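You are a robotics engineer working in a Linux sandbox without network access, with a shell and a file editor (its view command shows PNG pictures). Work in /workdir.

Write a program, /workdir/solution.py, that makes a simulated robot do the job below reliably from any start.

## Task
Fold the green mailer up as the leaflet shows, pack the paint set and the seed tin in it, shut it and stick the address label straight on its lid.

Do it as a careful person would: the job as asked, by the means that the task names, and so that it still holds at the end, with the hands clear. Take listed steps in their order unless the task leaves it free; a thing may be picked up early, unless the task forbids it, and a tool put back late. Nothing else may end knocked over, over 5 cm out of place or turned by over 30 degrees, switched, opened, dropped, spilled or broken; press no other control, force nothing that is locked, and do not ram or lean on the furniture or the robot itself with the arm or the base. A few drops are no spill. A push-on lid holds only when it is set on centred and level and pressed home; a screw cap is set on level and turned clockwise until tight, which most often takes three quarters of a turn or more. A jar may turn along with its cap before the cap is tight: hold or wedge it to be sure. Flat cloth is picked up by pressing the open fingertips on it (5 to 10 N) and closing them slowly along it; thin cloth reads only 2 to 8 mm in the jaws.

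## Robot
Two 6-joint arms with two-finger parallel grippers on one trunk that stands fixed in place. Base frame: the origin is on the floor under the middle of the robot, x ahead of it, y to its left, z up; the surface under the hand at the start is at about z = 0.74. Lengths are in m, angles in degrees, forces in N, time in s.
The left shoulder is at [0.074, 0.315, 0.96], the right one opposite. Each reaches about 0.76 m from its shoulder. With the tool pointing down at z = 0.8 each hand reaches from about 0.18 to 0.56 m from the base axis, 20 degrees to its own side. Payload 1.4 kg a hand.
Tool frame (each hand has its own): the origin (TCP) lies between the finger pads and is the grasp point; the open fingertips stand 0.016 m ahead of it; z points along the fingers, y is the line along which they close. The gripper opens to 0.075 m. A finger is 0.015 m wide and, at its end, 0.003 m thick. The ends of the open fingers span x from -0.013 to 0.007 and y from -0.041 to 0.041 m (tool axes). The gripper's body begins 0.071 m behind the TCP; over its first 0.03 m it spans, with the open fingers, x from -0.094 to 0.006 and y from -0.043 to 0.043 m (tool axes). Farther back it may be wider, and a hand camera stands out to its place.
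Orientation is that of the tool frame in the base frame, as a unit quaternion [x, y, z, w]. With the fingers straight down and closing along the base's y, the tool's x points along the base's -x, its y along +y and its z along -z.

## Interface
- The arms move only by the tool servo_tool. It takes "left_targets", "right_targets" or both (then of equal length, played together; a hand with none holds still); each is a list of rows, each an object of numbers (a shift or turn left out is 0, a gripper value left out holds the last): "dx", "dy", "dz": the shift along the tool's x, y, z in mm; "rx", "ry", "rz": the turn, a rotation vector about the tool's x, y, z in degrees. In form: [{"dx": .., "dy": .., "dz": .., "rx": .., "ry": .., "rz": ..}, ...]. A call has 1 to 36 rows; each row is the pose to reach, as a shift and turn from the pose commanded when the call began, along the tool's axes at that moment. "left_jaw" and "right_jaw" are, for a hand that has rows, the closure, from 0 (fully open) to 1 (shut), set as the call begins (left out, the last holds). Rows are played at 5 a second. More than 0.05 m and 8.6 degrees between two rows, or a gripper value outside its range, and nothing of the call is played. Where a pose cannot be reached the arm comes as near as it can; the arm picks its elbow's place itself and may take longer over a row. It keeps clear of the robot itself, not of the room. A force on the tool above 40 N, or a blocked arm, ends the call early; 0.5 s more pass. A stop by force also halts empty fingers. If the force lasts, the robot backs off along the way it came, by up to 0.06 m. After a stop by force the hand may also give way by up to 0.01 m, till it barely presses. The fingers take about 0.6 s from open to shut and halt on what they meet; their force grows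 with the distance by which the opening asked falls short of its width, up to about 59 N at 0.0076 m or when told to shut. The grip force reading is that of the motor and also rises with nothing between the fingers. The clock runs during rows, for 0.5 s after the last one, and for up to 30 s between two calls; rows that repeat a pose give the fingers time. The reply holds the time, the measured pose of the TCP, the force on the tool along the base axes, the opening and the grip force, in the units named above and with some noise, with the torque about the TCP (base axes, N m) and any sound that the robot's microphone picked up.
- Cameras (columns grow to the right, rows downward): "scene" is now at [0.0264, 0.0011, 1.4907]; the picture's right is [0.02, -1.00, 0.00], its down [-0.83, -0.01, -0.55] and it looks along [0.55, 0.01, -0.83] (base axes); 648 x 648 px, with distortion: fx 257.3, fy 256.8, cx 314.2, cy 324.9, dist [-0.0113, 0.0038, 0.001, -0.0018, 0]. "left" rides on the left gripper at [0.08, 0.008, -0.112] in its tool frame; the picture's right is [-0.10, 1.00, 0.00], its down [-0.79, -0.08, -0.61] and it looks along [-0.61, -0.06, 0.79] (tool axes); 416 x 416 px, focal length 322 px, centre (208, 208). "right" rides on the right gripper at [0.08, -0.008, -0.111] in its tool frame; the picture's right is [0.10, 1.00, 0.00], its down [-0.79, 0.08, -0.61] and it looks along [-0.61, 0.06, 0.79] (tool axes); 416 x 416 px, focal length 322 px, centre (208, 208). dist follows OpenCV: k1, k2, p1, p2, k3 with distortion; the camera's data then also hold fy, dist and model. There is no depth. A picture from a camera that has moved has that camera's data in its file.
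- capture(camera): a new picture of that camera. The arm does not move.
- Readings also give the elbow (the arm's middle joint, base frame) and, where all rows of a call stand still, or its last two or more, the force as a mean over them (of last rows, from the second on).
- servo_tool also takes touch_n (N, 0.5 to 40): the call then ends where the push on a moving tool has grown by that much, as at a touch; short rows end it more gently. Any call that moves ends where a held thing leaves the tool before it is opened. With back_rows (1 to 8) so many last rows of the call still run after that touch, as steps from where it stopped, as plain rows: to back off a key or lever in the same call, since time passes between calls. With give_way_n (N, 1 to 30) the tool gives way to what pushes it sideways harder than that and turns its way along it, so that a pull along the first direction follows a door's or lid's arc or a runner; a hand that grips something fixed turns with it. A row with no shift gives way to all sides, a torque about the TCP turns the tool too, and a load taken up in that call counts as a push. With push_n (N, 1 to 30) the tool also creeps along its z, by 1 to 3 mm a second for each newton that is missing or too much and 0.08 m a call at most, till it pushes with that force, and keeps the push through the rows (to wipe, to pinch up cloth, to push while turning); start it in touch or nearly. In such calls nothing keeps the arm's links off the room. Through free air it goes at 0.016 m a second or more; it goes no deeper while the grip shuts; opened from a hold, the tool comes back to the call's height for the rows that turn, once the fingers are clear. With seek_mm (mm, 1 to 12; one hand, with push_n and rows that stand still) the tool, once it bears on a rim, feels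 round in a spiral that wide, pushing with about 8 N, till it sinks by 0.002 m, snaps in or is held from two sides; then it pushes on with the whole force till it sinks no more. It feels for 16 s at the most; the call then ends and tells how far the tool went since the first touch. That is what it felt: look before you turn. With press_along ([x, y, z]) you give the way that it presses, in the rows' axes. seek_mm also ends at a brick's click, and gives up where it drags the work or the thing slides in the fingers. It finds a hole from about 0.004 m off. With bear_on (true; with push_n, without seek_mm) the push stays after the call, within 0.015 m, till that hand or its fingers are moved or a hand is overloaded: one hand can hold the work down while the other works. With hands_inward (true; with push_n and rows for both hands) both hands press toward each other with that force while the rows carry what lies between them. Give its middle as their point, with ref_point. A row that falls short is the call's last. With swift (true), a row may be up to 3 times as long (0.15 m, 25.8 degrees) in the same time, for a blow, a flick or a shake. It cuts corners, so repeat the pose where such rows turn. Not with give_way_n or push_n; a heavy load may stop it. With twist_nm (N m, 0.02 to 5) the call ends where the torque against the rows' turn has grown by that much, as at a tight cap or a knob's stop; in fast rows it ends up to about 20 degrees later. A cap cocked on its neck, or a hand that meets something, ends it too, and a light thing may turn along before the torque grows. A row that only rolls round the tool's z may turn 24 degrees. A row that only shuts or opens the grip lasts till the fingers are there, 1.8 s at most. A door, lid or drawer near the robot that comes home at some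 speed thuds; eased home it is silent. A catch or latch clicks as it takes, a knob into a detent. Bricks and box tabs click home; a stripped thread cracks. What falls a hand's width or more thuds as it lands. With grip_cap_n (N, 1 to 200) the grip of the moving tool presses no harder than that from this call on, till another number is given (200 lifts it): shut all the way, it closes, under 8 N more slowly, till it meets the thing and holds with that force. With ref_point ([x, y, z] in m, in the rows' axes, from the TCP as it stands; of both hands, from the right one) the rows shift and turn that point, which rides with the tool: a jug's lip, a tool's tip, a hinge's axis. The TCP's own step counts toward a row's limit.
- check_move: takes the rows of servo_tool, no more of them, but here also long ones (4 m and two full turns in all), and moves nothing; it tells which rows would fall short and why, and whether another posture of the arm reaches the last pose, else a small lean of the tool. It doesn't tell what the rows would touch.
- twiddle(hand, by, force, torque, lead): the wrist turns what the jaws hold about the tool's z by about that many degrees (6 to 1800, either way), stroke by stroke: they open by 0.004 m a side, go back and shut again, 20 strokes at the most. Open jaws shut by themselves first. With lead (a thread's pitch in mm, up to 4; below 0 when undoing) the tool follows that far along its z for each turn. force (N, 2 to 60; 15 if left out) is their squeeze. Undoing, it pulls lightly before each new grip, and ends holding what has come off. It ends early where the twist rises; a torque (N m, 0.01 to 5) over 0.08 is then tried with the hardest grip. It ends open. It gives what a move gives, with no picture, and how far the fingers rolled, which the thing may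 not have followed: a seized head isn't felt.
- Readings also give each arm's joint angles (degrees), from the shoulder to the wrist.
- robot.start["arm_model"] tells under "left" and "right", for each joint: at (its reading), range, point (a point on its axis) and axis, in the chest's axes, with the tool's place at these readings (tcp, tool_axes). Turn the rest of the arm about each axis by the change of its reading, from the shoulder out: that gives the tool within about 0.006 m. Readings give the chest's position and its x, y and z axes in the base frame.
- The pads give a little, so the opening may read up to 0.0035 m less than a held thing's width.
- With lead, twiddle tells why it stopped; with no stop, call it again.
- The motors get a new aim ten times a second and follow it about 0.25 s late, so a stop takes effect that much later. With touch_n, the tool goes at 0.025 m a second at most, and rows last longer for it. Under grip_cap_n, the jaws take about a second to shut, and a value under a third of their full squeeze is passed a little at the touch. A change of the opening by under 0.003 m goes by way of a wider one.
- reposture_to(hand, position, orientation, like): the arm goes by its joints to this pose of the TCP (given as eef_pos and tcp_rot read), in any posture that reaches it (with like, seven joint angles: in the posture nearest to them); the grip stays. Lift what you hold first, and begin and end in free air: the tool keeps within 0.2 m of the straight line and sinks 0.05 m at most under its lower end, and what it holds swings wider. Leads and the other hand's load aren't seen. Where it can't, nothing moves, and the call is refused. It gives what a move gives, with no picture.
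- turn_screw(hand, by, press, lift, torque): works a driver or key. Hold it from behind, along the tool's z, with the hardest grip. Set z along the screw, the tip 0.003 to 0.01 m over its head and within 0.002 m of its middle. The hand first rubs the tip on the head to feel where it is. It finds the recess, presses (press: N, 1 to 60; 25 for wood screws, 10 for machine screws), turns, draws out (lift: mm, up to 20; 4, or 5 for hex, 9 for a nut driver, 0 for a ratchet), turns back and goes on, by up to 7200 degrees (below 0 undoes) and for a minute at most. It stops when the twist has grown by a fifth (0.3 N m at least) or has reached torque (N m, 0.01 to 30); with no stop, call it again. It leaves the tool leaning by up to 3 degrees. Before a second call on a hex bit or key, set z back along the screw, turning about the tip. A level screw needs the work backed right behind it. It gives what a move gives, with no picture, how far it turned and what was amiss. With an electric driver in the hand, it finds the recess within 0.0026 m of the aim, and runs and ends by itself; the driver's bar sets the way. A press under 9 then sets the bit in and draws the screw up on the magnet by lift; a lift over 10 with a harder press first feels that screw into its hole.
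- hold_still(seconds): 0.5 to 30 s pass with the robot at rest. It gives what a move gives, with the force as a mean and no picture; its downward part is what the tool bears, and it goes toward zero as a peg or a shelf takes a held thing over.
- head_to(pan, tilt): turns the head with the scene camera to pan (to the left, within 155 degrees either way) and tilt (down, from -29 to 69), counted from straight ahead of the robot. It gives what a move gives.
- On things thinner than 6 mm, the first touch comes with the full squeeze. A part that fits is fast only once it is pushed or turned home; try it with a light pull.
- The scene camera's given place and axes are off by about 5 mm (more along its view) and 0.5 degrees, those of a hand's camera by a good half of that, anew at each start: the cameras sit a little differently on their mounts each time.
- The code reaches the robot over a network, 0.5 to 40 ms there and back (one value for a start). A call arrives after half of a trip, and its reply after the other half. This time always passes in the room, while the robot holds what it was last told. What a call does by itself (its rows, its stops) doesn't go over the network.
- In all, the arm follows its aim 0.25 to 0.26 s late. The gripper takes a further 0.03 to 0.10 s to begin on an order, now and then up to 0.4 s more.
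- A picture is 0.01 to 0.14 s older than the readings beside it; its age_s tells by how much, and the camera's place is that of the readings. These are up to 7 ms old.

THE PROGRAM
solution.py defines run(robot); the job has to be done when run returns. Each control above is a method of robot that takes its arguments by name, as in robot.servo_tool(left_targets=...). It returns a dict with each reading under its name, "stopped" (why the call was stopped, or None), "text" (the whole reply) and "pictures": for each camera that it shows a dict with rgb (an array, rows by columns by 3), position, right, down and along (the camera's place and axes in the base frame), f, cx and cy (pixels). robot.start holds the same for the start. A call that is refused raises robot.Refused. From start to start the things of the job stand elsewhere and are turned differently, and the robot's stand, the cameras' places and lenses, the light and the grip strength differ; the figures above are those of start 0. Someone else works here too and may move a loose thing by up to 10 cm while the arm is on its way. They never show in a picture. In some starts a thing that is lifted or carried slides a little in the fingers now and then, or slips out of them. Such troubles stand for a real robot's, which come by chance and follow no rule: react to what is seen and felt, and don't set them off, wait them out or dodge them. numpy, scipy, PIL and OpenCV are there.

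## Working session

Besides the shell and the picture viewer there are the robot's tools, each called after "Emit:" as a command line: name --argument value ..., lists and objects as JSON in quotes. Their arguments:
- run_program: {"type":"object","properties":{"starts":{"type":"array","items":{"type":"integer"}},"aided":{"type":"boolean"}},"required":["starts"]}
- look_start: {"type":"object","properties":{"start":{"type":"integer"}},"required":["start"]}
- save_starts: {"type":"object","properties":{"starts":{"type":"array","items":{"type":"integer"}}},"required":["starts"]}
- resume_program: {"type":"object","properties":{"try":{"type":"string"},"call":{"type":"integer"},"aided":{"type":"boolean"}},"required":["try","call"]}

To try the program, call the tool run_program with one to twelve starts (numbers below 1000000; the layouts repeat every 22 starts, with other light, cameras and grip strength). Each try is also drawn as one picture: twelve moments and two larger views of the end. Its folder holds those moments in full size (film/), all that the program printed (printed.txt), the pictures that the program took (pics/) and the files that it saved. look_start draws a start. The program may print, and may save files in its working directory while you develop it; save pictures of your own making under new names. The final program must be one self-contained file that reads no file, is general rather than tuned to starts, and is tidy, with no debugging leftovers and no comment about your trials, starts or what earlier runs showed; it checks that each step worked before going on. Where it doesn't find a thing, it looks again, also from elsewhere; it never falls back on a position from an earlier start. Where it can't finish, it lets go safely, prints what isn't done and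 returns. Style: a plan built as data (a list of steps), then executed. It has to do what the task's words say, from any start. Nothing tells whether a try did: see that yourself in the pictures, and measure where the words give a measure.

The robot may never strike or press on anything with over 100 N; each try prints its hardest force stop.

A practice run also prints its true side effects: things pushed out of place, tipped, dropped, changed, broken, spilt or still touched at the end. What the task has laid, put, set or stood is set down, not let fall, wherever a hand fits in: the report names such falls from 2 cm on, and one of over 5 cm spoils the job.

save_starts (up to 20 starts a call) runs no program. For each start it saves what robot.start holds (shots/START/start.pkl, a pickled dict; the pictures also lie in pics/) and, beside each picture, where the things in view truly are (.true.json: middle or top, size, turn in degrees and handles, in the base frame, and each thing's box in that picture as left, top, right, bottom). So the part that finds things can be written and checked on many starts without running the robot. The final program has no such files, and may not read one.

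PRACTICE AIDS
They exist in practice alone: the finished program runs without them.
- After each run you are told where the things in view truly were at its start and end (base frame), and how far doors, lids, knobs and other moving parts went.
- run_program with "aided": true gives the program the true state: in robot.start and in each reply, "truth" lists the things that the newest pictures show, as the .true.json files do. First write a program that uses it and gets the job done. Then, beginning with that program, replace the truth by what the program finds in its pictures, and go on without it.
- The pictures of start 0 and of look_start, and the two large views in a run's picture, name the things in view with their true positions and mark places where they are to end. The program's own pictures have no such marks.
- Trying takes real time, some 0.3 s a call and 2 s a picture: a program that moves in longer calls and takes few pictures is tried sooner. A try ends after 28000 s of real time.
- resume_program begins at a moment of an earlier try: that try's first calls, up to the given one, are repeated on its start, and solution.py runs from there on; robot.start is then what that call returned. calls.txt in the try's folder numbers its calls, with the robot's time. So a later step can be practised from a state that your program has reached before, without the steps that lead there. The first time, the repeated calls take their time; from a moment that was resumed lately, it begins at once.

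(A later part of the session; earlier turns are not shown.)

```bash
cd /workdir; wc -l src/*.py; cat src/g_fold.py
```

```text
   318 src/a_base.py
   257 src/b_sight.py
   114 src/c_things.py
   267 src/d_cell.py
    62 src/e_survey.py
   209 src/f_touch.py
   242 src/g_fold.py
   161 src/g_slide.py
   150 src/h_pack.py
   139 src/i_shut.py
   123 src/j_label.py
   197 src/k_plan.py
  2239 total


# -------------------------------------------------------------------------------------- folding

def press(cell, hand, way):
    """Sets the shut fingertips down on the card and leans on them."""
    cell.travel(hand, above(way.pose, 20), 0)
    cell.move({hand: [Way(way.pose), Way(way.pose, way.force * (0, 0, 1))]}, speed=0.035)


def unpress(cell, hand, height=25):
    cell.move({hand: [cell.aimed(hand), above(cell.aimed(hand), height)]})


def stroke(cell, hand, inward, outward, spots, most=4, dwell=0, held=slice(None)):
    """One hand goes through the touches while the other holds the mailer down at one of the spots.
    The crease is given `dwell` seconds to set."""
    ways, hold, worst = plan_pair(cell, hand, inward + outward, spots, held=held)
    inward, outward = ways[:len(inward)], ways[len(inward):]
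    yield worst
    press(cell, OTHER[hand], hold)
    cell.travel(hand, inward[0].pose, 0)
    gone = cell.follow(hand, inward[1:], most)
    if dwell:
        cell.wait(dwell)
    cell.move({hand: outward if gone > len(inward) - 3 else [Way(way.pose) for way in inward[gone - 1::-1]]}, speed=0.08)
    unpress(cell, OTHER[hand])


def prise(cell, hand, panel, edge, spots, passes):
    """Creases a flat panel by the friction of a fingertip on its cut edge, in passes of (push, angle).
    Once the edge stands a little off the table, the pad gets a better hold and needs less push."""
    way, hold, worst = plan_prise(cell, hand, panel, edge, spots)
    inward = unit(way(0, 1).force)
    yield worst
    press(cell, OTHER[hand], hold)
    cell.travel(hand, way(0, 0, 0, 14, 15).pose, way(0).opening)
    for push, goal in passes:
        cell.move({hand: [way(0, 0, 0, 12, 8), way(0, 0, -3, 12)]}, speed=0.025)
        table = max((cell.pose(hand) - way(0).pose)[2, 3] / MM + 1, 0)
        cell.move({hand: [way(0, 0, -1, 12, table), way(0, 3, -1.5, 0, table), way(0, 3, -3, 0, table)]}, speed=0.025)
        cell.move({hand: [way(0, 8, -3, 0, table - 1), way(0, push, -1, 0, table - 1)], OTHER[hand]: [hold] * 2})
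        too_low = (cell.pose(hand) - way(0).pose)[2, 3] / MM
        too_near = 3.5 * (cell.push(hand) @ inward - push)
        if too_near > -2 * push:
            cell.move({hand: [way(angle, push, min(angle / 12, 1.8), too_near, 1 + too_low)
                              for angle in np.linspace(0, goal, 7)[1:]]})
            cell.wait(2)
        cell.move({hand: [Way(cell.pose(hand)), way(goal - 15, 0, 0, 18, 10), way(goal / 3, 0, 0, 18)],
                   OTHER[hand]: [Way(hold.pose, hold.force * (0, 0, 1))] * 3})
    unpress(cell, OTHER[hand])


def prise_wing(cell, hand):
    s = SIDE[hand]
    yield from prise(cell, hand, hand + ' lid wing', (s * 136, 187), [(-s * 50, 187), (-s * 20, 187)], [(11, 32), (5, 50)])


def under_wing(mailer, hand):
    """Touches that bring the fingertips under the lid's raised wing."""
    s = SIDE[hand]
    return [Touch(mailer, None, (s * 155, 187, 15)), Touch(mailer, None, (s * 150, 187, 4)),
            Touch(mailer.changed({hand + ' lid wing': 50}), None, (s * 100, 187, 3), wedge=(-s, 0))]


def crease_front(cell, hand):
    """Rears the mailer up from its front wall, which then stands high enough for a finger."""
    s, spot = SIDE[hand], (SIDE[hand] * 58, 187, 0)
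    entry = under_wing(cell.mailer, hand)
    up = arc(entry[-1].mailer.changed({'rear': 6, FRONT: 6, BACK: 4, 'lid': 2}),
             {'rear': 72, FRONT: 72, BACK: 8, 'lid': 4}, 'lid', spot, 1)
    ease = arc(up[-1].mailer, {'rear': 38, FRONT: 38, BACK: 0, 'lid': 0}, 'lid', spot)[1:]
    down = arc(ease[-1].mailer, {'rear': 8}, 'lid', spot)[1:] + [Touch(entry[-1].mailer, None, (s * 160, 187, 10))]
    ways, hold, worst = plan_pair(cell, hand, entry + up + ease + down, [(0, -73), (s * 25, -73)], held=slice(-len(down)))
    yield worst
    press(cell, OTHER[hand], hold)
    cell.travel(hand, ways[0].pose, 0)
    cell.move({hand: ways[1:-len(down)]}, speed=0.07)
    unpress(cell, OTHER[hand], 60)
    cell.move({hand: ways[-len(down):]})


def raise_back(cell, hand):
    s, spot = SIDE[hand], (SIDE[hand] * 58, 187, 0)
    entry = under_wing(cell.mailer, hand)
    up = arc(entry[-1].mailer.changed({BACK: 12, 'lid': 5}), {BACK: 100, 'lid': 7}, 'lid', spot, (1.7, 1.2))
    ease = arc(up[-1].mailer, {BACK: 42, 'lid': 0}, 'lid', spot, (1, 0), (s * 58, 187, 12))
    yield from stroke(cell, hand, entry + up, ease + [Touch(ease[-1].mailer, 'lid', (s * 150, 187, 12))],
                      [(-s * 40, -10), (-s * 20, -10), (-s * 40, -25), (-s * 20, -25)])


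def stand_front(cell, hand):
    x, mailer = SIDE[hand] * 15, cell.mailer
    up = arc(mailer, {FRONT: 146}, FRONT, (x, -110, 0), (1, 3), (x, -108, 0))
    ease = arc(up[-2].mailer, {FRONT: 80}, FRONT, (x, -108, 0), (2, 0), (x, -110, 10))
    yield from stroke(cell, hand, [Touch(mailer, FRONT, (x, -122, 10))] + up, ease, [(-x, 22), (-2 * x, 22)], 8, 30)


def stand_back(cell, hand):
    s, mailer, spot = SIDE[hand], cell.mailer, (SIDE[hand] * 45, 170, 0)
    entry = [Touch(mailer, 'lid', (s * x, 170, 14)) for x in (150, 45)]
    up = arc(mailer, {BACK: 137, 'lid': 10}, 'lid', spot, (0.3, 1.5)) + [Touch(mailer.changed({BACK: 142, 'lid': 16}), 'lid', spot, 2)]
    ease = arc(up[-2].mailer, {BACK: 78, 'lid': 2}, 'lid', spot, (1, 0), (s * 45, 170, 12))
    yield from stroke(cell, hand, entry + up, ease + [Touch(ease[-1].mailer, 'lid', (s * 150, 170, 12))],
                      [(-s * 140, 0), (-s * 125, -10), (-s * 175, 0)], dwell=30)


def fold_ear(cell, hand, wall):
    s, mailer, ear = SIDE[hand], cell.mailer, f"{hand} {wall.split()[0]} ear"
    x, y = s * 132, 72 * (1 if wall == BACK else -1)
    fold = arc(mailer, {ear: 146, wall: 86}, ear, (x, y, 0), 1.1, step=20)
    ease = arc(fold[-1].mailer, {ear: 75}, ear, (x, y, 0), 0, (x, y, 10))
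    yield from stroke(cell, hand, [Touch(mailer, ear, (s * 150, y * 1.1, 12)), Touch(mailer, ear, (x, y, 10))] + fold, ease,
                      [(-s * 30, 0), (-s * 45, 0), (-s * 30, -y / 4)], 2.5, 15)


def side_panels(hand):
    return [f'{hand} {name}' for name in ('outer wall', 'wall top', 'inner wall', 'front ear', 'back ear')]


def prise_side(cell, hand):
    s = SIDE[hand]
    yield from prise(cell, hand, hand + ' wall top', (s * 225.6, 0), [(-s * 40, 0), (-s * 20, 0)], [(11, 38), (5, 50)])


def plan_drawing(cell, hand, square, other_ways):
    """The ways on which a finger on each of this side's ears draws the front and back walls upright."""
    s, mailer, ears = SIDE[hand], cell.mailer, (hand + ' front ear', hand + ' back ear')

    def way(state, lean, push):
        frames = state.frames()
        a, b = [apply(frames[ear] @ inverse(PANELS[ear].hinge), np.array([s * 128, y, CARD / 2]) * MM)
                for ear, y in zip(ears, (-110, 110))]
        return Way(shift((a + b) / 2) @ turn('z', mailer['yaw'] + 90 - 90 * s) @ turn('y', lean) @ DOWN @ shift(13 * MM, 0, -7 * MM),
                   np.array([0, 0, -push]), np.linalg.norm(a - b) / MM - 4)

    options = [[way(mailer, lean, 1.5), way(square, lean, 7)] for lean in (40, 35, 45, 30, 25, 20)]
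    return best_ways(cell, hand, options, [mailer, square], other_ways, ears)


def plan_rolling(cell, hand):
    """The ways on which the outer fingertip holds the side against the ears while the inner one
    rolls the inner wall down; the mailer's last state; the strain."""
    s, mailer, names = SIDE[hand], cell.mailer, side_panels(hand)[:3]
    outer, *rest = np.clip([mailer[name] for name in names], (48, 0, 0), (75, 50, 115))
    # the three creases; the outer fingertip's height on the wall, its gap and the opening (mm);
    # the outward lean; the inward and downward push
    stages = [((outer, *rest), 48, 45, 45, 48, 0, 0), ((77, *rest), 48, 6, 44, 48, 1, 0.7),
              ((91, 45, 72), 48, 0, 37, 46, 3.4, 2.7), ((91, 65, 104), 47, 0, 33, 32, 2.4, 4.2),
              ((91, 80, 122), 45, 0, 29, 21, 2, 4.5), ((90, 93, 140), 43, 0, 24, 13, 2, 4),
              ((90, 98, 155), 41, 0, 20, 6, 2, 3), ((90, 98, 158), 34, 0, 23, 2, 1.5, 2),
              ((90, 98, 158), 24, 0, 28, -1, 1, 1.5)]
    states = [mailer.changed({FRONT: 90, BACK: 90, **dict(zip(names, row[0]))}) for row in stages]

    def way(wall, tilt, height, gap, opening, lean, inward, down):
        tip = shift(apply(wall, (0, height * MM, -CARD / 2 * MM))) @ turn('z', mailer['yaw']) @ shift(s * gap * MM, 0, 0)
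        return Way(tip @ turn('y', s * lean) @ shift(-s * opening / 2 * MM, 0, 0) @ turn('z', 90) @ DOWN
                   @ turn('y', -tilt) @ shift(0, 0, -16 * MM), wall[:3, 2] * inward - UP * down, opening)

    options = [[way(state.frames()[names[0]], tilt, *row[1:]) for state, row in zip(states, stages)] for tilt in range(25, 51, 5)]
    return *best_ways(cell, hand, options, states, skip=side_panels(hand)), states[-1]


def squeeze_side(cell, hand, pose):
    """Astride the side, the fingers squeeze it flat and then stroke down it lightly, till its tabs
    click. Rocking makes the pads slide where they would stick."""
    for depth, grip, drag, rock in ((0, 3, 7, 0), (2, 2, 8, 4), (5, 1, 8, 5), (6, 2, 8, 5), (6, 3, 7, 0), (8, 2, 8, 5)):
        cell.move({hand: [Way(above(pose, -depth), -2 * UP)] * 6}, jaws={hand: 0}, grip_cap_n=60)
        cell.set_jaws(hand, 0, 5, grip_cap_n=grip)
        cell.move({hand: [Way(above(pose, -depth - 2) @ turn('y', rock * way), -drag * UP) for way in (0, 1, -1, 1, -1, 0)]})
        if cell.clicks:
            break
    cell.move({hand: [cell.pose(hand)]})
    cell.set_jaws(hand, 30, grip_cap_n=60)
    unpress(cell, hand, 70)


def astride(cell, hand, pose):
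    """From the pose in which the rolling ends, that with the side midway between the fingers."""
    return shift(cell.mailer.pose[:3, 0] * SIDE[hand] * 9 * MM) @ pose


def roll_side(cell, hand):
    """While the far side is still loose, the other hand draws the front and back walls upright."""
    s, other = SIDE[hand], OTHER[hand]
    ways, worst, square = plan_rolling(cell, hand)
    loose = cell.mailer[other + ' inner wall'] < 150
    if loose:
        (spread, drawn), cost = plan_drawing(cell, other, square, ways[-3:])
        yield max(worst, cost)
        cell.travel(other, above(spread.pose, 15), spread.opening)
        cell.move({other: [spread, Way(spread.pose, drawn.force * 0.8)]}, speed=0.025)
    else:
        hold, cost = plan_hold(cell, other, [(-s * 50, 0), (-s * 35, 0)], -10 * UP, [square], ways[-3:])
        yield max(worst, cost)
        press(cell, other, hold)
    cell.clicks = 0
    cell.travel(hand, ways[0].pose, ways[0].opening)
    for way, draw, dwell in zip(ways[1:], (0, 4, 16, 0, 0, 0, 0, 0), (0, 0, 0, 0, 0, 25, 0, 0)):
        cell.move({hand: [way]}, jaws={hand: way.opening}, grip_cap_n=20)
        if loose and draw:
            cell.move({other: [drawn] * 3}, jaws={other: drawn.opening - draw}, grip_cap_n=8)
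        if dwell:
            cell.wait(dwell)
    too_high = (cell.pose(hand) - ways[-1].pose)[2, 3] / MM
    squeeze_side(cell, hand, astride(cell, hand, above(cell.pose(hand), -too_high)))
    unpress(cell, other)


def raise_side(cell, hand):
    """Stands the side up against the ears. The fingers then let it back, start anew and wipe over it,
    so near the crease on top of the outer wall that this one breaks before the next one gives."""
    s, mailer = SIDE[hand], cell.mailer
    names = outer, top, inner = side_panels(hand)[:3]
    more = np.clip(mailer[inner] - 18, 0, 18)
    lifted = mailer.changed({top: 4, inner: 28 + more})
    entry = [Touch(mailer, None, (s * 243, 0, 20)), Touch(mailer, None, (s * 237, 0, 4)),
             Touch(lifted.changed({outer: 4}), None, (s * 210, 0, 5), wedge=(-s, 0))]
    up = arc(lifted.changed({outer: 14}), {outer: 86}, inner, (s * 192, 0, 0), 1.5, (s * 180, 0, 0), 20)
    anew = [Touch(lifted.changed({outer: 38}), inner, (s * x, 0, 3)) for x in (180, 170)]
    anew += arc(lifted.changed({outer: 56}), {outer: 88}, inner, (s * 170, 0, 0), (0.6, 1.5), (s * 172, 0, 0), 20)
    over = [Touch(mailer.changed(dict(zip(names, np.add(angles, (0, 0, more))))), inner, (s * x, 0, 0), push)
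            for *angles, x, push in ((93, 9, 40, 174, 4), (95, 16, 54, 177, 6), (96, 30, 72, 181, 6), (96, 48, 90, 185, 4))]
    ease = arc(over[-1].mailer, {outer: 50, top: 32, inner: 55}, inner, over[-1].spot, 0, (s * 178, 0, 18), 20)
    yield from stroke(cell, hand, entry + up + anew + over, ease, [(-s * 30, 0), (-s * 10, 0)], 8, 8)


def seat_side(cell, hand):
    """Presses on top of the folded side to set its tabs home. If they have not clicked, it is squeezed anew."""
    way, worst = plan_ridge(cell, hand, [cell.mailer])
    yield worst
    press(cell, hand, way)
    cell.wait(3)
    unpress(cell, hand)
    if cell.clicks:
        cell.locked.update(side_panels(hand))
        cell.mailer.update(zip(side_panels(hand), (90, 90, 180, 90, 90)))
    else:
        pose = astride(cell, hand, plan_rolling(cell, hand)[0][-1].pose)
        cell.travel(hand, above(pose, 60), 34)
        cell.move({hand: [pose]})
        squeeze_side(cell, hand, pose)
```

```bash
cd /workdir; cat src/f_touch.py src/k_plan.py
```

```text
# ----------------------------------------------------------------------------- planning of touches

def make_attitudes():
    """Orientations of the tool, from fingers straight down to nearly level."""
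    rows = [(heading, lean, roll - heading) for lean in range(0, 90, 10)
            for heading in np.linspace(0, 360, max(1, 4 * round(8 * cos_sin(lean)[1])), endpoint=False)
            for roll in range(0, 360, 15)]
    heading, lean, roll = np.array(rows).T
    return turn('z', heading) @ turn('y', lean) @ turn('z', roll) @ DOWN


def make_hull():
    """Points along the edges of the shut fingers, from TIP."""
    z = np.arange(16, -42, -2)
    back, front, thick = (np.interp(-z, (-16, 0, 22, 48), sizes)
                          for sizes in ((-6, -19, -42, -88), (5, 5.5, 6, 6), (2.4, 4.8, 12, 24)))
    return np.vstack([np.c_[x, side * thick, z] for x in (back, front) for side in (1, -1)]) * MM - TIP


ATTITUDES, HULL = make_attitudes(), make_hull()

# The fingertips at a spot (x, y of the flat mailer, gap) behind a panel's outer face, pushing with
# so many newtons; without a panel, at a place (x, y, z) in the mailer's frame. With `wedge`, a
# direction (x, y) in that frame, the tips must lead the fingers along it to get under an edge. With
# `point`, a direction (x, y, z), the fingers should point that way.
Touch = namedtuple('Touch', 'mailer panel spot push wedge point', defaults=[0, None, None])


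def reach_for(touch, attitudes):
    """The tool's poses for a touch, its force, and how awkwardly the fingers meet the card."""
    hull = apply(attitudes, HULL)
    if touch.panel:
        frame = touch.mailer.frames()[touch.panel]
        spot = apply(inverse(PANELS[touch.panel].hinge), np.array([*touch.spot[:2], CARD / 2]) * MM)
        local = hull @ frame[:3, :3] + spot
        depth = (local[..., 2] - 3 * np.maximum(outside(touch.panel, local), 0)).max(-1).clip(0)
        tips = apply(frame, spot) - np.outer(depth + (CARD / 2 + touch.spot[2]) * MM, frame[:3, 2])
        sunk = (TABLE - tips[:, 2] - hull[..., 2].min(-1)).clip(0)
        tips[:, 2] += sunk
        force, awkward = frame[:3, 2] * touch.push, (depth / 0.03) ** 2 + (sunk / 0.02) ** 2
    else:
        tips = touch.mailer.at(*touch.spot)[:3, 3] - np.outer(hull[..., 2].min(-1), (0, 0, 1))
        force, awkward = np.array([0, 0, -touch.push]), np.zeros(len(attitudes))
    if touch.wedge:
        ahead = np.where(hull[..., 2] > 18 * MM, hull @ (touch.mailer.pose[:3, :2] @ touch.wedge), -1).max(-1)
        awkward += lack(-ahead, 7 * MM, 18 * MM)
    if touch.point:
        awkward += 8 * (1 - attitudes[:, :3, 2] @ touch.mailer.pose[:3, :3] @ unit(touch.point))
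    return shift(tips) @ attitudes @ shift(-TIP), force, awkward


def lack(value, least, plenty):
    return np.maximum((plenty - value) / (plenty - least), 0) ** 2


def strain(cell, hand, poses, force, mailers, other_ways=(), opening=0, skip=()):
    """How ill each pose suits the arm: 0 with reach and room to spare, about 1 at the limit."""
    arm, other = cell.arms[hand], cell.arms[OTHER[hand]]
    q = arm.joints(poses)
    costs = lack(arm.slack(q), 2, 20)
    live = np.flatnonzero(costs < 1.3)
    q = q[live]
    led = q + arm.lead(q, force)
    command = arm.read_pose(led)
    sag = np.linalg.norm((command - arm.read_pose(q))[:, :3, 3], axis=1)
    cost = np.maximum(costs[live], lack(arm.slack(led), 1, 10)) + lack(sag, 0.11, 0.03)
    cost += lack(STAND.distance(apply(command, (0.087, 0, -0.121))), 0.026, 0.033)
    cost += np.max([lack(cell.room(hand, q, opening, mailer, True, skip), 0.003, 0.018) for mailer in mailers], 0)
    near = np.full(len(q), np.inf)
    for way in other_ways:
        there, jaws = other.joints(way.pose), {hand: opening, OTHER[hand]: way.opening}
        near = np.minimum.reduce([near, cell.apart({hand: q, OTHER[hand]: there}, jaws),
                                  cell.apart({hand: led, OTHER[hand]: there + other.lead(there, way.force)}, jaws)])
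    costs[:] = 99
    costs[live] = cost + lack(near, 0.01, 0.05)
    return costs


def plan_stroke(cell, hand, touches, other_ways=()):
    """Ways through the touches on which the hand has most room and turns least, and the worst strain."""
    attitudes = turn('z', touches[0].mailer['yaw']) @ ATTITUDES
    flat = attitudes[:, :3, :3].reshape(-1, 9).astype(np.float32)
    stages, total, last = [], None, None
    for touch in touches:
        poses, force, awkward = reach_for(touch, attitudes)
        costs = strain(cell, hand, poses, force, [touch.mailer], other_ways) + awkward
        kept, came_from = np.argsort(costs)[:700], None
        if stages:
            sums = total + 0.7 * (3 - flat[kept] @ flat[last].T)
            came_from, total = sums.argmin(1), sums.min(1) + costs[kept]
        else:
            total = costs[kept]
        stages.append((poses[kept], force, costs[kept], came_from))
        last = kept
    ways, worst, choice = [], 0, total.argmin()
    for poses, force, costs, came_from in stages[::-1]:
        ways.insert(0, Way(poses[choice], force))
        worst = max(worst, costs[choice])
        choice = None if came_from is None else came_from[choice]
    return ways, worst


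def plan_hold(cell, hand, spots, force, mailers, other_ways=(), away_from=None):
    """The best way to press the mailer down at one of the spots, and its strain."""
    attitudes = turn('z', cell.mailer['yaw']) @ ATTITUDES[ATTITUDES[:, 2, 2] < -0.6]
    poses = np.vstack([reach_for(Touch(cell.mailer, None, (*spot, CARD)[:3]), attitudes)[0] for spot in spots])
    costs = strain(cell, hand, poses, force, mailers, other_ways)
    crowding = 0
    if away_from is not None:
        bodies = apply(poses, Arm.BODY[:, :3] * MM)[:, :, None, :2]
        crowding = lack(np.linalg.norm(bodies - away_from[:, :2], axis=-1).min((1, 2)), 0, 0.15)
    best = (costs + crowding).argmin()
    return Way(poses[best], force), costs[best]


def arc(start, changes, panel, spot, push=0, to_spot=None, step=12):
    """Touches that follow the mailer from a state to that with the changes."""
    count = max(2, int(max(abs(value - start[key]) for key, value in changes.items()) / step) + 2)
    spots = np.linspace(spot, spot if to_spot is None else to_spot, count)
    return [Touch(start.changed({key: start[key] + share * (value - start[key]) for key, value in changes.items()}),
                  panel, spot, newtons)
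            for share, spot, newtons in zip(np.linspace(0, 1, count), spots, np.linspace(*np.resize(push, 2), count))]


def plan_pair(cell, hand, touches, spots, held=slice(None)):
    """A stroke of the hand and a hold of the other one that keep clear of each other, and their strain."""
    mailers, force = [touch.mailer for touch in touches[held]], np.array([0, 0, -14])
    tips = np.array([reach_for(touch, DOWN[None])[0][0, :3, 3] for touch in touches])
    hold, _ = plan_hold(cell, OTHER[hand], spots[:1], force, mailers, away_from=tips)
    ways, worst = plan_stroke(cell, hand, touches, [hold])
    hold, cost = plan_hold(cell, OTHER[hand], spots, force, mailers, ways[::2] + ways[-1:])
    return ways, hold, max(worst, cost)


def plan_prise(cell, hand, panel, edge, spots):
    """A function that gives the ways on which a finger's pad bears on a flat panel's cut edge, the
    other hand's hold against that, and the worst strain."""
    along, radius, _ = apply(inverse(PANELS[panel].hinge), np.array([*edge, 0]) * MM)
    hinge = cell.mailer.pose @ PANELS[panel].hinge @ shift(along, 0, -CARD / 2 * MM)
    hold_force = hinge[:3, :3] @ (0, 4.5, -17)
    hold, _ = plan_hold(cell, OTHER[hand], spots[:1], hold_force, [cell.mailer],
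                        away_from=apply(hinge, [(0, 0, 0), (0, radius, 0)]))

    def way(side, tilt, angle, push=0, lift=0, beyond=0, height=0):
        attitude = turn('x', -8) @ turn('z', 90 - 90 * side) @ DOWN @ turn('y', -tilt)
        point = apply(turn('x', angle), (0, radius + beyond * MM, height * MM))
        return Way(hinge @ shift(point) @ attitude @ shift(-5 * MM, -side * 21 * MM, -16 * MM),
                   (hinge @ turn('x', angle))[:3, :3] @ (0, -push, lift), 42)

    def samples(grip):
        return [way(*grip, 0, 0, -3, 12), way(*grip, 0, 10, -3), way(*grip, 25, 10, 2), way(*grip, 55, 4, 2)]

    worst, grip = min((max(strain(cell, hand, w.pose[None], w.force, [cell.mailer], [hold], w.opening)[0]
                           for w in samples((side, tilt))) + ((tilt - 10) / 60) ** 2, (side, tilt))
                      for side in (1, -1) for tilt in range(0, 41, 5))
    hold, cost = plan_hold(cell, OTHER[hand], spots, hold_force, [cell.mailer], samples(grip))
    return partial(way, *grip), hold, max(worst, cost)


def plan_look(cell, hand, target, distance, heading, elevation=45):
    """A pose from which the hand's camera sees the target past the fingers, from about the
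    direction given, and which leaves the scene camera's sight of it free."""
    arm, cameras = cell.arms[hand], ATTITUDES @ cell.mounts[hand]
    sight = cameras[:, :3, :3] @ unit((0, -0.28, 1))
    poses = shift(target - distance * sight - cameras[:, :3, 3]) @ ATTITUDES
    wanted = -apply(turn('z', heading) @ turn('y', -elevation), (1, 0, 0))
    other = Way(cell.aimed(OTHER[hand]), opening=OPEN)
    costs = strain(cell, hand, poses, NO_FORCE, [cell.mailer], [other], OPEN) + 4 * (1 - sight @ wanted)
    best = np.argsort(costs)[:150]
    centres, radii = arm.balls(arm.joints(poses[best]), OPEN)
    ray = unit(HEAD - target)
    aside = (np.linalg.norm(np.cross(centres - target, ray), axis=-1) - radii).min(-1)
    return poses[best[np.nanargmin(costs[best] + lack(aside, 0.05, 0.17))]]


def watch(cell):
    """Pictures of the mailer from the head and from both sides."""
    target = cell.mailer.at(0, 20, 40)[:3, 3]
    for hand in sorted(HANDS, key=lambda hand: -cell.aimed(hand)[2, 3]):
        with suppress(Trouble):
            cell.travel(hand, plan_look(cell, hand, target, 0.42, -SIDE[hand] * 110))
    return [cell.look(camera) for camera in ('scene', *HANDS)]


def observe(cell, views, hidden=()):
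    """Brings the mailer's state up to date, and gives its likeness to the views."""
    creases = [name for name in STEP_TO if 'top' not in name and name not in cell.locked and name not in hidden]
    cell.mailer = fit_mailer(views, cell.mailer, creases)
    return likeness(views, cell.mailer)


def best_ways(cell, hand, options, mailers, other_ways=(), skip=()):
    """Of several lists of ways (the preferred ones first), that with the least strain, and that strain."""
    costs = np.max([strain(cell, hand, np.array([way.pose for way in ways]), ways[0].force, [mailer], other_ways,
                           ways[0].opening, skip) for ways, mailer in zip(zip(*options), mailers)], 0)
    best = (costs + np.linspace(0, 0.3, len(options))).argmin()
    return options[best], costs[best]


def plan_ridge(cell, hand, mailers, other_ways=()):
    """The best way to press on top of the hand's side of the box with the backs of the fingers."""
    s, level = SIDE[hand], -apply(ATTITUDES, unit((-1, 0, 1)))[:, 2]
    across, _, rise = apply(ATTITUDES, unit((-1, 0, -1))).T
    options = [[Way(cell.mailer.at(s * 87, 0, 67) @ ATTITUDES[i] @ shift(19 * MM, 0, 0), np.array([0, 0, -12]))] * len(mailers)
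               for i in np.argsort(-level - s * across) if level[i] > 0.82 and s * across[i] > 0.6 and rise[i] > 0.12]
    ways, cost = best_ways(cell, hand, options, mailers, other_ways, side_panels(hand))
    return ways[0], cost


# ----------------------------------------------------------------------------------------- plan

# Where the mailer should lie: about this x (mm) and yaw, and so far (mm) from the table's edge.
# It is left at a place that suits the step unless that is odder than `leeway`.
Station = namedtuple('Station', 'x yaw footing leeway')
NEAR, REARING, FOLDING = Station(345, -90, 15, 0.3), Station(405, -85, 105, 0.3), Station(405, -90, 70, 0.3)
SHUTTING, TUCKING, LABELLING = Station(430, -90, 70, 0.6), Station(430, -90, 60, 2), Station(430, -90, 60, 3)

# creases: for each, the least angle that shows success, and the usual one. proof: a further test.
# needs: earlier steps that must still hold. hides: creases that end square and out of sight. ease: the strain
# above which a better place for the mailer is sought. Unless `vital`, a failed step is passed over.
Step = namedtuple('Step', 'what action args station creases needs proof hides ease vital',
                  defaults=[(), None, {}, (), lambda cell: True, (), 1.2, True])


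def make_plan():
    wings = [hand + ' lid wing' for hand in HANDS]
    plan = [
        Step('find everything on the table', survey),
        *[Step(f'calibrate the {hand} arm', calibrate, [hand]) for hand in HANDS],
        Step('prise a lid wing up', prise_wing, ['left'], NEAR, {wings[0]: (14, 25)}),
        Step('crease the front wall', crease_front, ['left'], REARING, {FRONT: (20, 36)}, ['prise a lid wing up'], ease=1.8),
        Step('crease the back wall', raise_back, ['left'], FOLDING, {BACK: (28, 45)}, ['prise a lid wing up'], ease=1.8),
        Step('stand the front wall up', stand_front, ['left'], FOLDING, {FRONT: (74, 83)}),
        Step('stand the back wall up', stand_back, ['left'], FOLDING, {BACK: (74, 83), 'lid': (-20, 4)}, ease=1.5),
        *[Step(f'fold the {hand} {end} ear in', fold_ear, [hand, end + ' wall'], FOLDING, {f'{hand} {end} ear': (70, 82)})
          for hand in HANDS for end in ('back', 'front')],
        *[Step(f'prise the {hand} side up', prise_side, [hand], FOLDING, {hand + ' inner wall': (10, 18)}) for hand in HANDS]]
    for hand in HANDS:
        outer, top, inner, *ears = side_panels(hand)
        plan += [
            Step(f'raise the {hand} side', raise_side, [hand], FOLDING, {outer: (35, 54), top: (0, 32), inner: (30, 54)},
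                 [*[f'fold the {ear} in' for ear in ears], f'prise the {hand} side up']),
            Step(f'roll the {hand} side in', roll_side, [hand], FOLDING, {outer: (75, 90), top: (0, 80), inner: (155, 180)}, ease=1.6),
            Step(f"click the {hand} side's tabs home", seat_side, [hand], None, {inner: (155, 180)}, [f'roll the {hand} side in'],
                 lambda cell, inner=inner: inner in cell.locked)]
    for name in GIFTS:
        plan += [
            Step(f'find the {name}', locate, ['left', name], proof=lambda cell, name=name: name in cell.found),
            Step(f'bring the {name} within reach', draw_nearer, ['left', name], needs=[f'find the {name}'],
                 proof=partial(within_reach, hand='left', name=name)),
            Step(f'pack the {name}', pack, ['left', name], SHUTTING, needs=[f'bring the {name} within reach'],
                 proof=lambda cell, name=name: name in cell.packed, ease=1.6)]
    return plan + [
        *[Step(f'fold the {wing} in', fold_wing, [hand], SHUTTING, {wing: (78, 88)}, ease=2) for hand, wing in zip(HANDS, wings)],
        Step('crease the tuck flap', fold_flap, ['left'], SHUTTING, {FLAP: (35, 52), 'lid': (-20, 0)}, ease=2),
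        Step('lower the lid', lower_lid, ['left'], SHUTTING, {'lid': (35, 48), FLAP: (0, 49)},
             [f'fold the {wing} in' for wing in wings], ease=2),
        Step('curl the flap under', curl_flap, ['left'], TUCKING, {FLAP: (57, 66)}, ['lower the lid'], ease=2.5),
        Step('tuck the flap in', tuck_flap, ['left'], TUCKING, {'lid': (60, 70), FLAP: (80, 103)},
             ['lower the lid', 'curl the flap under'], hides=[FLAP, FRONT, BACK, *wings], ease=2.5),
        Step('press the lid shut', press_lid, ['left'], None, {'lid': (86, 92)}),
        Step('find the label', locate_label, ['right'], proof=lambda cell: LABEL in cell.found),
        Step('stick the label on the lid', stick_label, ['right'], LABELLING, needs=['find the label'],
             proof=lambda cell: LABEL not in cell.blocks, ease=1.8),
        Step('press the label down', press_label, [], LABELLING, ease=2, vital=False),
        Step('leave the lid shut', press_lid, ['left'], None, {'lid': (86, 92)}, proof=lambda cell: cell.mailer['lid'] >= 86)]


def imagined(cell, mailer):
    twin = copy(cell)
    twin.mailer = mailer
    return twin


def choose_place(cell, step, strain_here):
    """Where the mailer should lie for the step, which is rehearsed at the likeliest places."""
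    mailer, station = cell.mailer, step.station
    least = cell.table_edge / MM + station.footing

    def oddness(x, y, yaw):
        return ((x - max(station.x, least)) / 70) ** 2 + ((y + 10) / 200) ** 2 + (wrap(yaw - station.yaw) / 45) ** 2 + lack(x, least - 15, least)

    odd = oddness(mailer['x'], mailer['y'], mailer['yaw'])
    if strain_here < step.ease and odd < station.leeway:
        return mailer
    places = np.stack(np.meshgrid(*PLACES.values(), indexing='ij'), -1).reshape(-1, 3)
    odds = oddness(*places.T) + lack(clearances(cell)[0].ravel(), 0.002, 0.025) ** 2
    best, least_cost, fresh = mailer, strain_here + odd - 0.3, np.ones(len(places), bool)
    for count in range(40):
        number = np.where(fresh, odds, np.inf).argmin()
        if odds[number] > least_cost or count > 0 and least_cost < step.ease + count / 12:
            break
        there = mailer.changed(dict(zip(PLACES, map(float, places[number]))))
        cost = next(step.action(imagined(cell, there), *step.args)) + odds[number]
        if cost < least_cost:
            best, least_cost = there, cost
        fresh &= np.linalg.norm((places - places[number]) / (28, 45, 9), axis=1) > 1 + count / 30
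    return best


def let_go(cell):
    """Takes the hands off the mailer and puts back what they carry."""
    for hand in HANDS:
        with suppress(Trouble, cell.robot.Refused):
            cell.move({hand: [cell.pose(hand)]}, jaws={} if hand in cell.taken_from else {hand: min(cell.grip(hand) + 15, OPEN)})
            if not cell.idle(hand):
                pose, arm = cell.pose(hand), cell.arms[hand]
                exits = np.array([above(pose, up) @ shift(0, 0, -back * MM) for up, back in ((40, 0), (25, 25), (5, 40), (15, 0))])
                q = arm.joints(exits)
                cell.move({hand: [exits[np.where(arm.slack(q) > 1, cell.room(hand, q, 0, cell.mailer), -1).argmax()]]})
    for hand, way in list(cell.taken_from.items()):
        with suppress(Trouble, cell.robot.Refused):
            if cell.grip(hand) > 10 or way.opening < OPEN:
                cell.travel(hand, above(way.pose, 40))
                cell.move({hand: [way]})
            cell.release(hand, way.opening)
            cell.move({hand: [cell.aimed(hand) @ shift(0, 0, -0.04)]})


class Foreman:
    """Carries a plan out, checking each step and trying it again where it has failed."""

    TRIES = 4

    def __init__(self, cell, plan):
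        self.cell, self.steps = cell, {step.what: step for step in plan}
        self.tried, self.finished, self.failures = set(), set(), Counter()

    def bent(self, step):
        return all(self.cell.mailer[name] >= least for name, (least, _) in step.creases.items())

    def holds(self, step):
        if step.proof is not Step._field_defaults['proof']:
            return step.proof(self.cell)
        return step.what in (self.tried if step.creases else self.finished) and self.bent(step)

    def prepare(self, step):
        """The step's action, planned and ready, with the mailer at a place that suits it."""
        action = step.action(self.cell, *step.args)
        worst = next(action)
        if step.station and (place := choose_place(self.cell, step, worst)) is not self.cell.mailer:
            slide(self.cell, place)
            observe(self.cell, watch(self.cell))
            action = step.action(self.cell, *step.args)
            worst = next(action)
        if worst > 5:
            raise Trouble('the hands have no room for it')
        return action

    def act(self, step):
        action = self.prepare(step)
        self.tried.add(step.what)
        perform(action)
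        self.finished.add(step.what)

    def inspect(self, step):
        """Matches the pictures with the mailer as the step should leave it, and as it was before."""
        cell, unchanged = self.cell, copy(self.cell)
        if step.what in self.tried:
            cell.mailer = cell.mailer.changed({name: usual for name, (_, usual) in step.creases.items()})
        views = watch(cell)
        doubt = observe(unchanged, list(map(copy, views))) - observe(cell, views, step.hides)
        if doubt > (50 if self.bent(step) else -20):
            cell.mailer = unchanged.mailer
        if self.bent(step):
            cell.mailer = cell.mailer.changed(dict.fromkeys(step.hides, 90))
            cell.locked.update(step.hides)

    def attempt(self, step):
        for part in [self.act] + [self.inspect] * bool(step.creases or step.station):
            try:
                part(step)
            except Exception as trouble:
                print(f'While trying to {step.what}: {trouble}')
                let_go(self.cell)

    def ensure(self, step):
        """Whether the step holds in the end."""
        while not self.holds(step):
            if self.failures[step.what] >= self.TRIES or not all(self.ensure(self.steps[need]) for need in step.needs):
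                return False
            if not self.holds(step):
                self.attempt(step)
                self.failures[step.what] += not self.holds(step)
        return True

    def carry_out(self):
        """Gives the steps that are not done."""
        undone = list(self.steps)
        for step in self.steps.values():
            if self.ensure(step):
                undone.remove(step.what)
            elif step.vital:
                break
        return undone


def run(robot):
    cell = Cell(robot)
    undone = Foreman(cell, make_plan()).carry_out()
    let_go(cell)
    with suppress(Trouble, robot.Refused):
        cell.park()
    print('Not done: ' + '; '.join(undone) if undone else 'The mailer is folded, packed, shut and labelled.')
```

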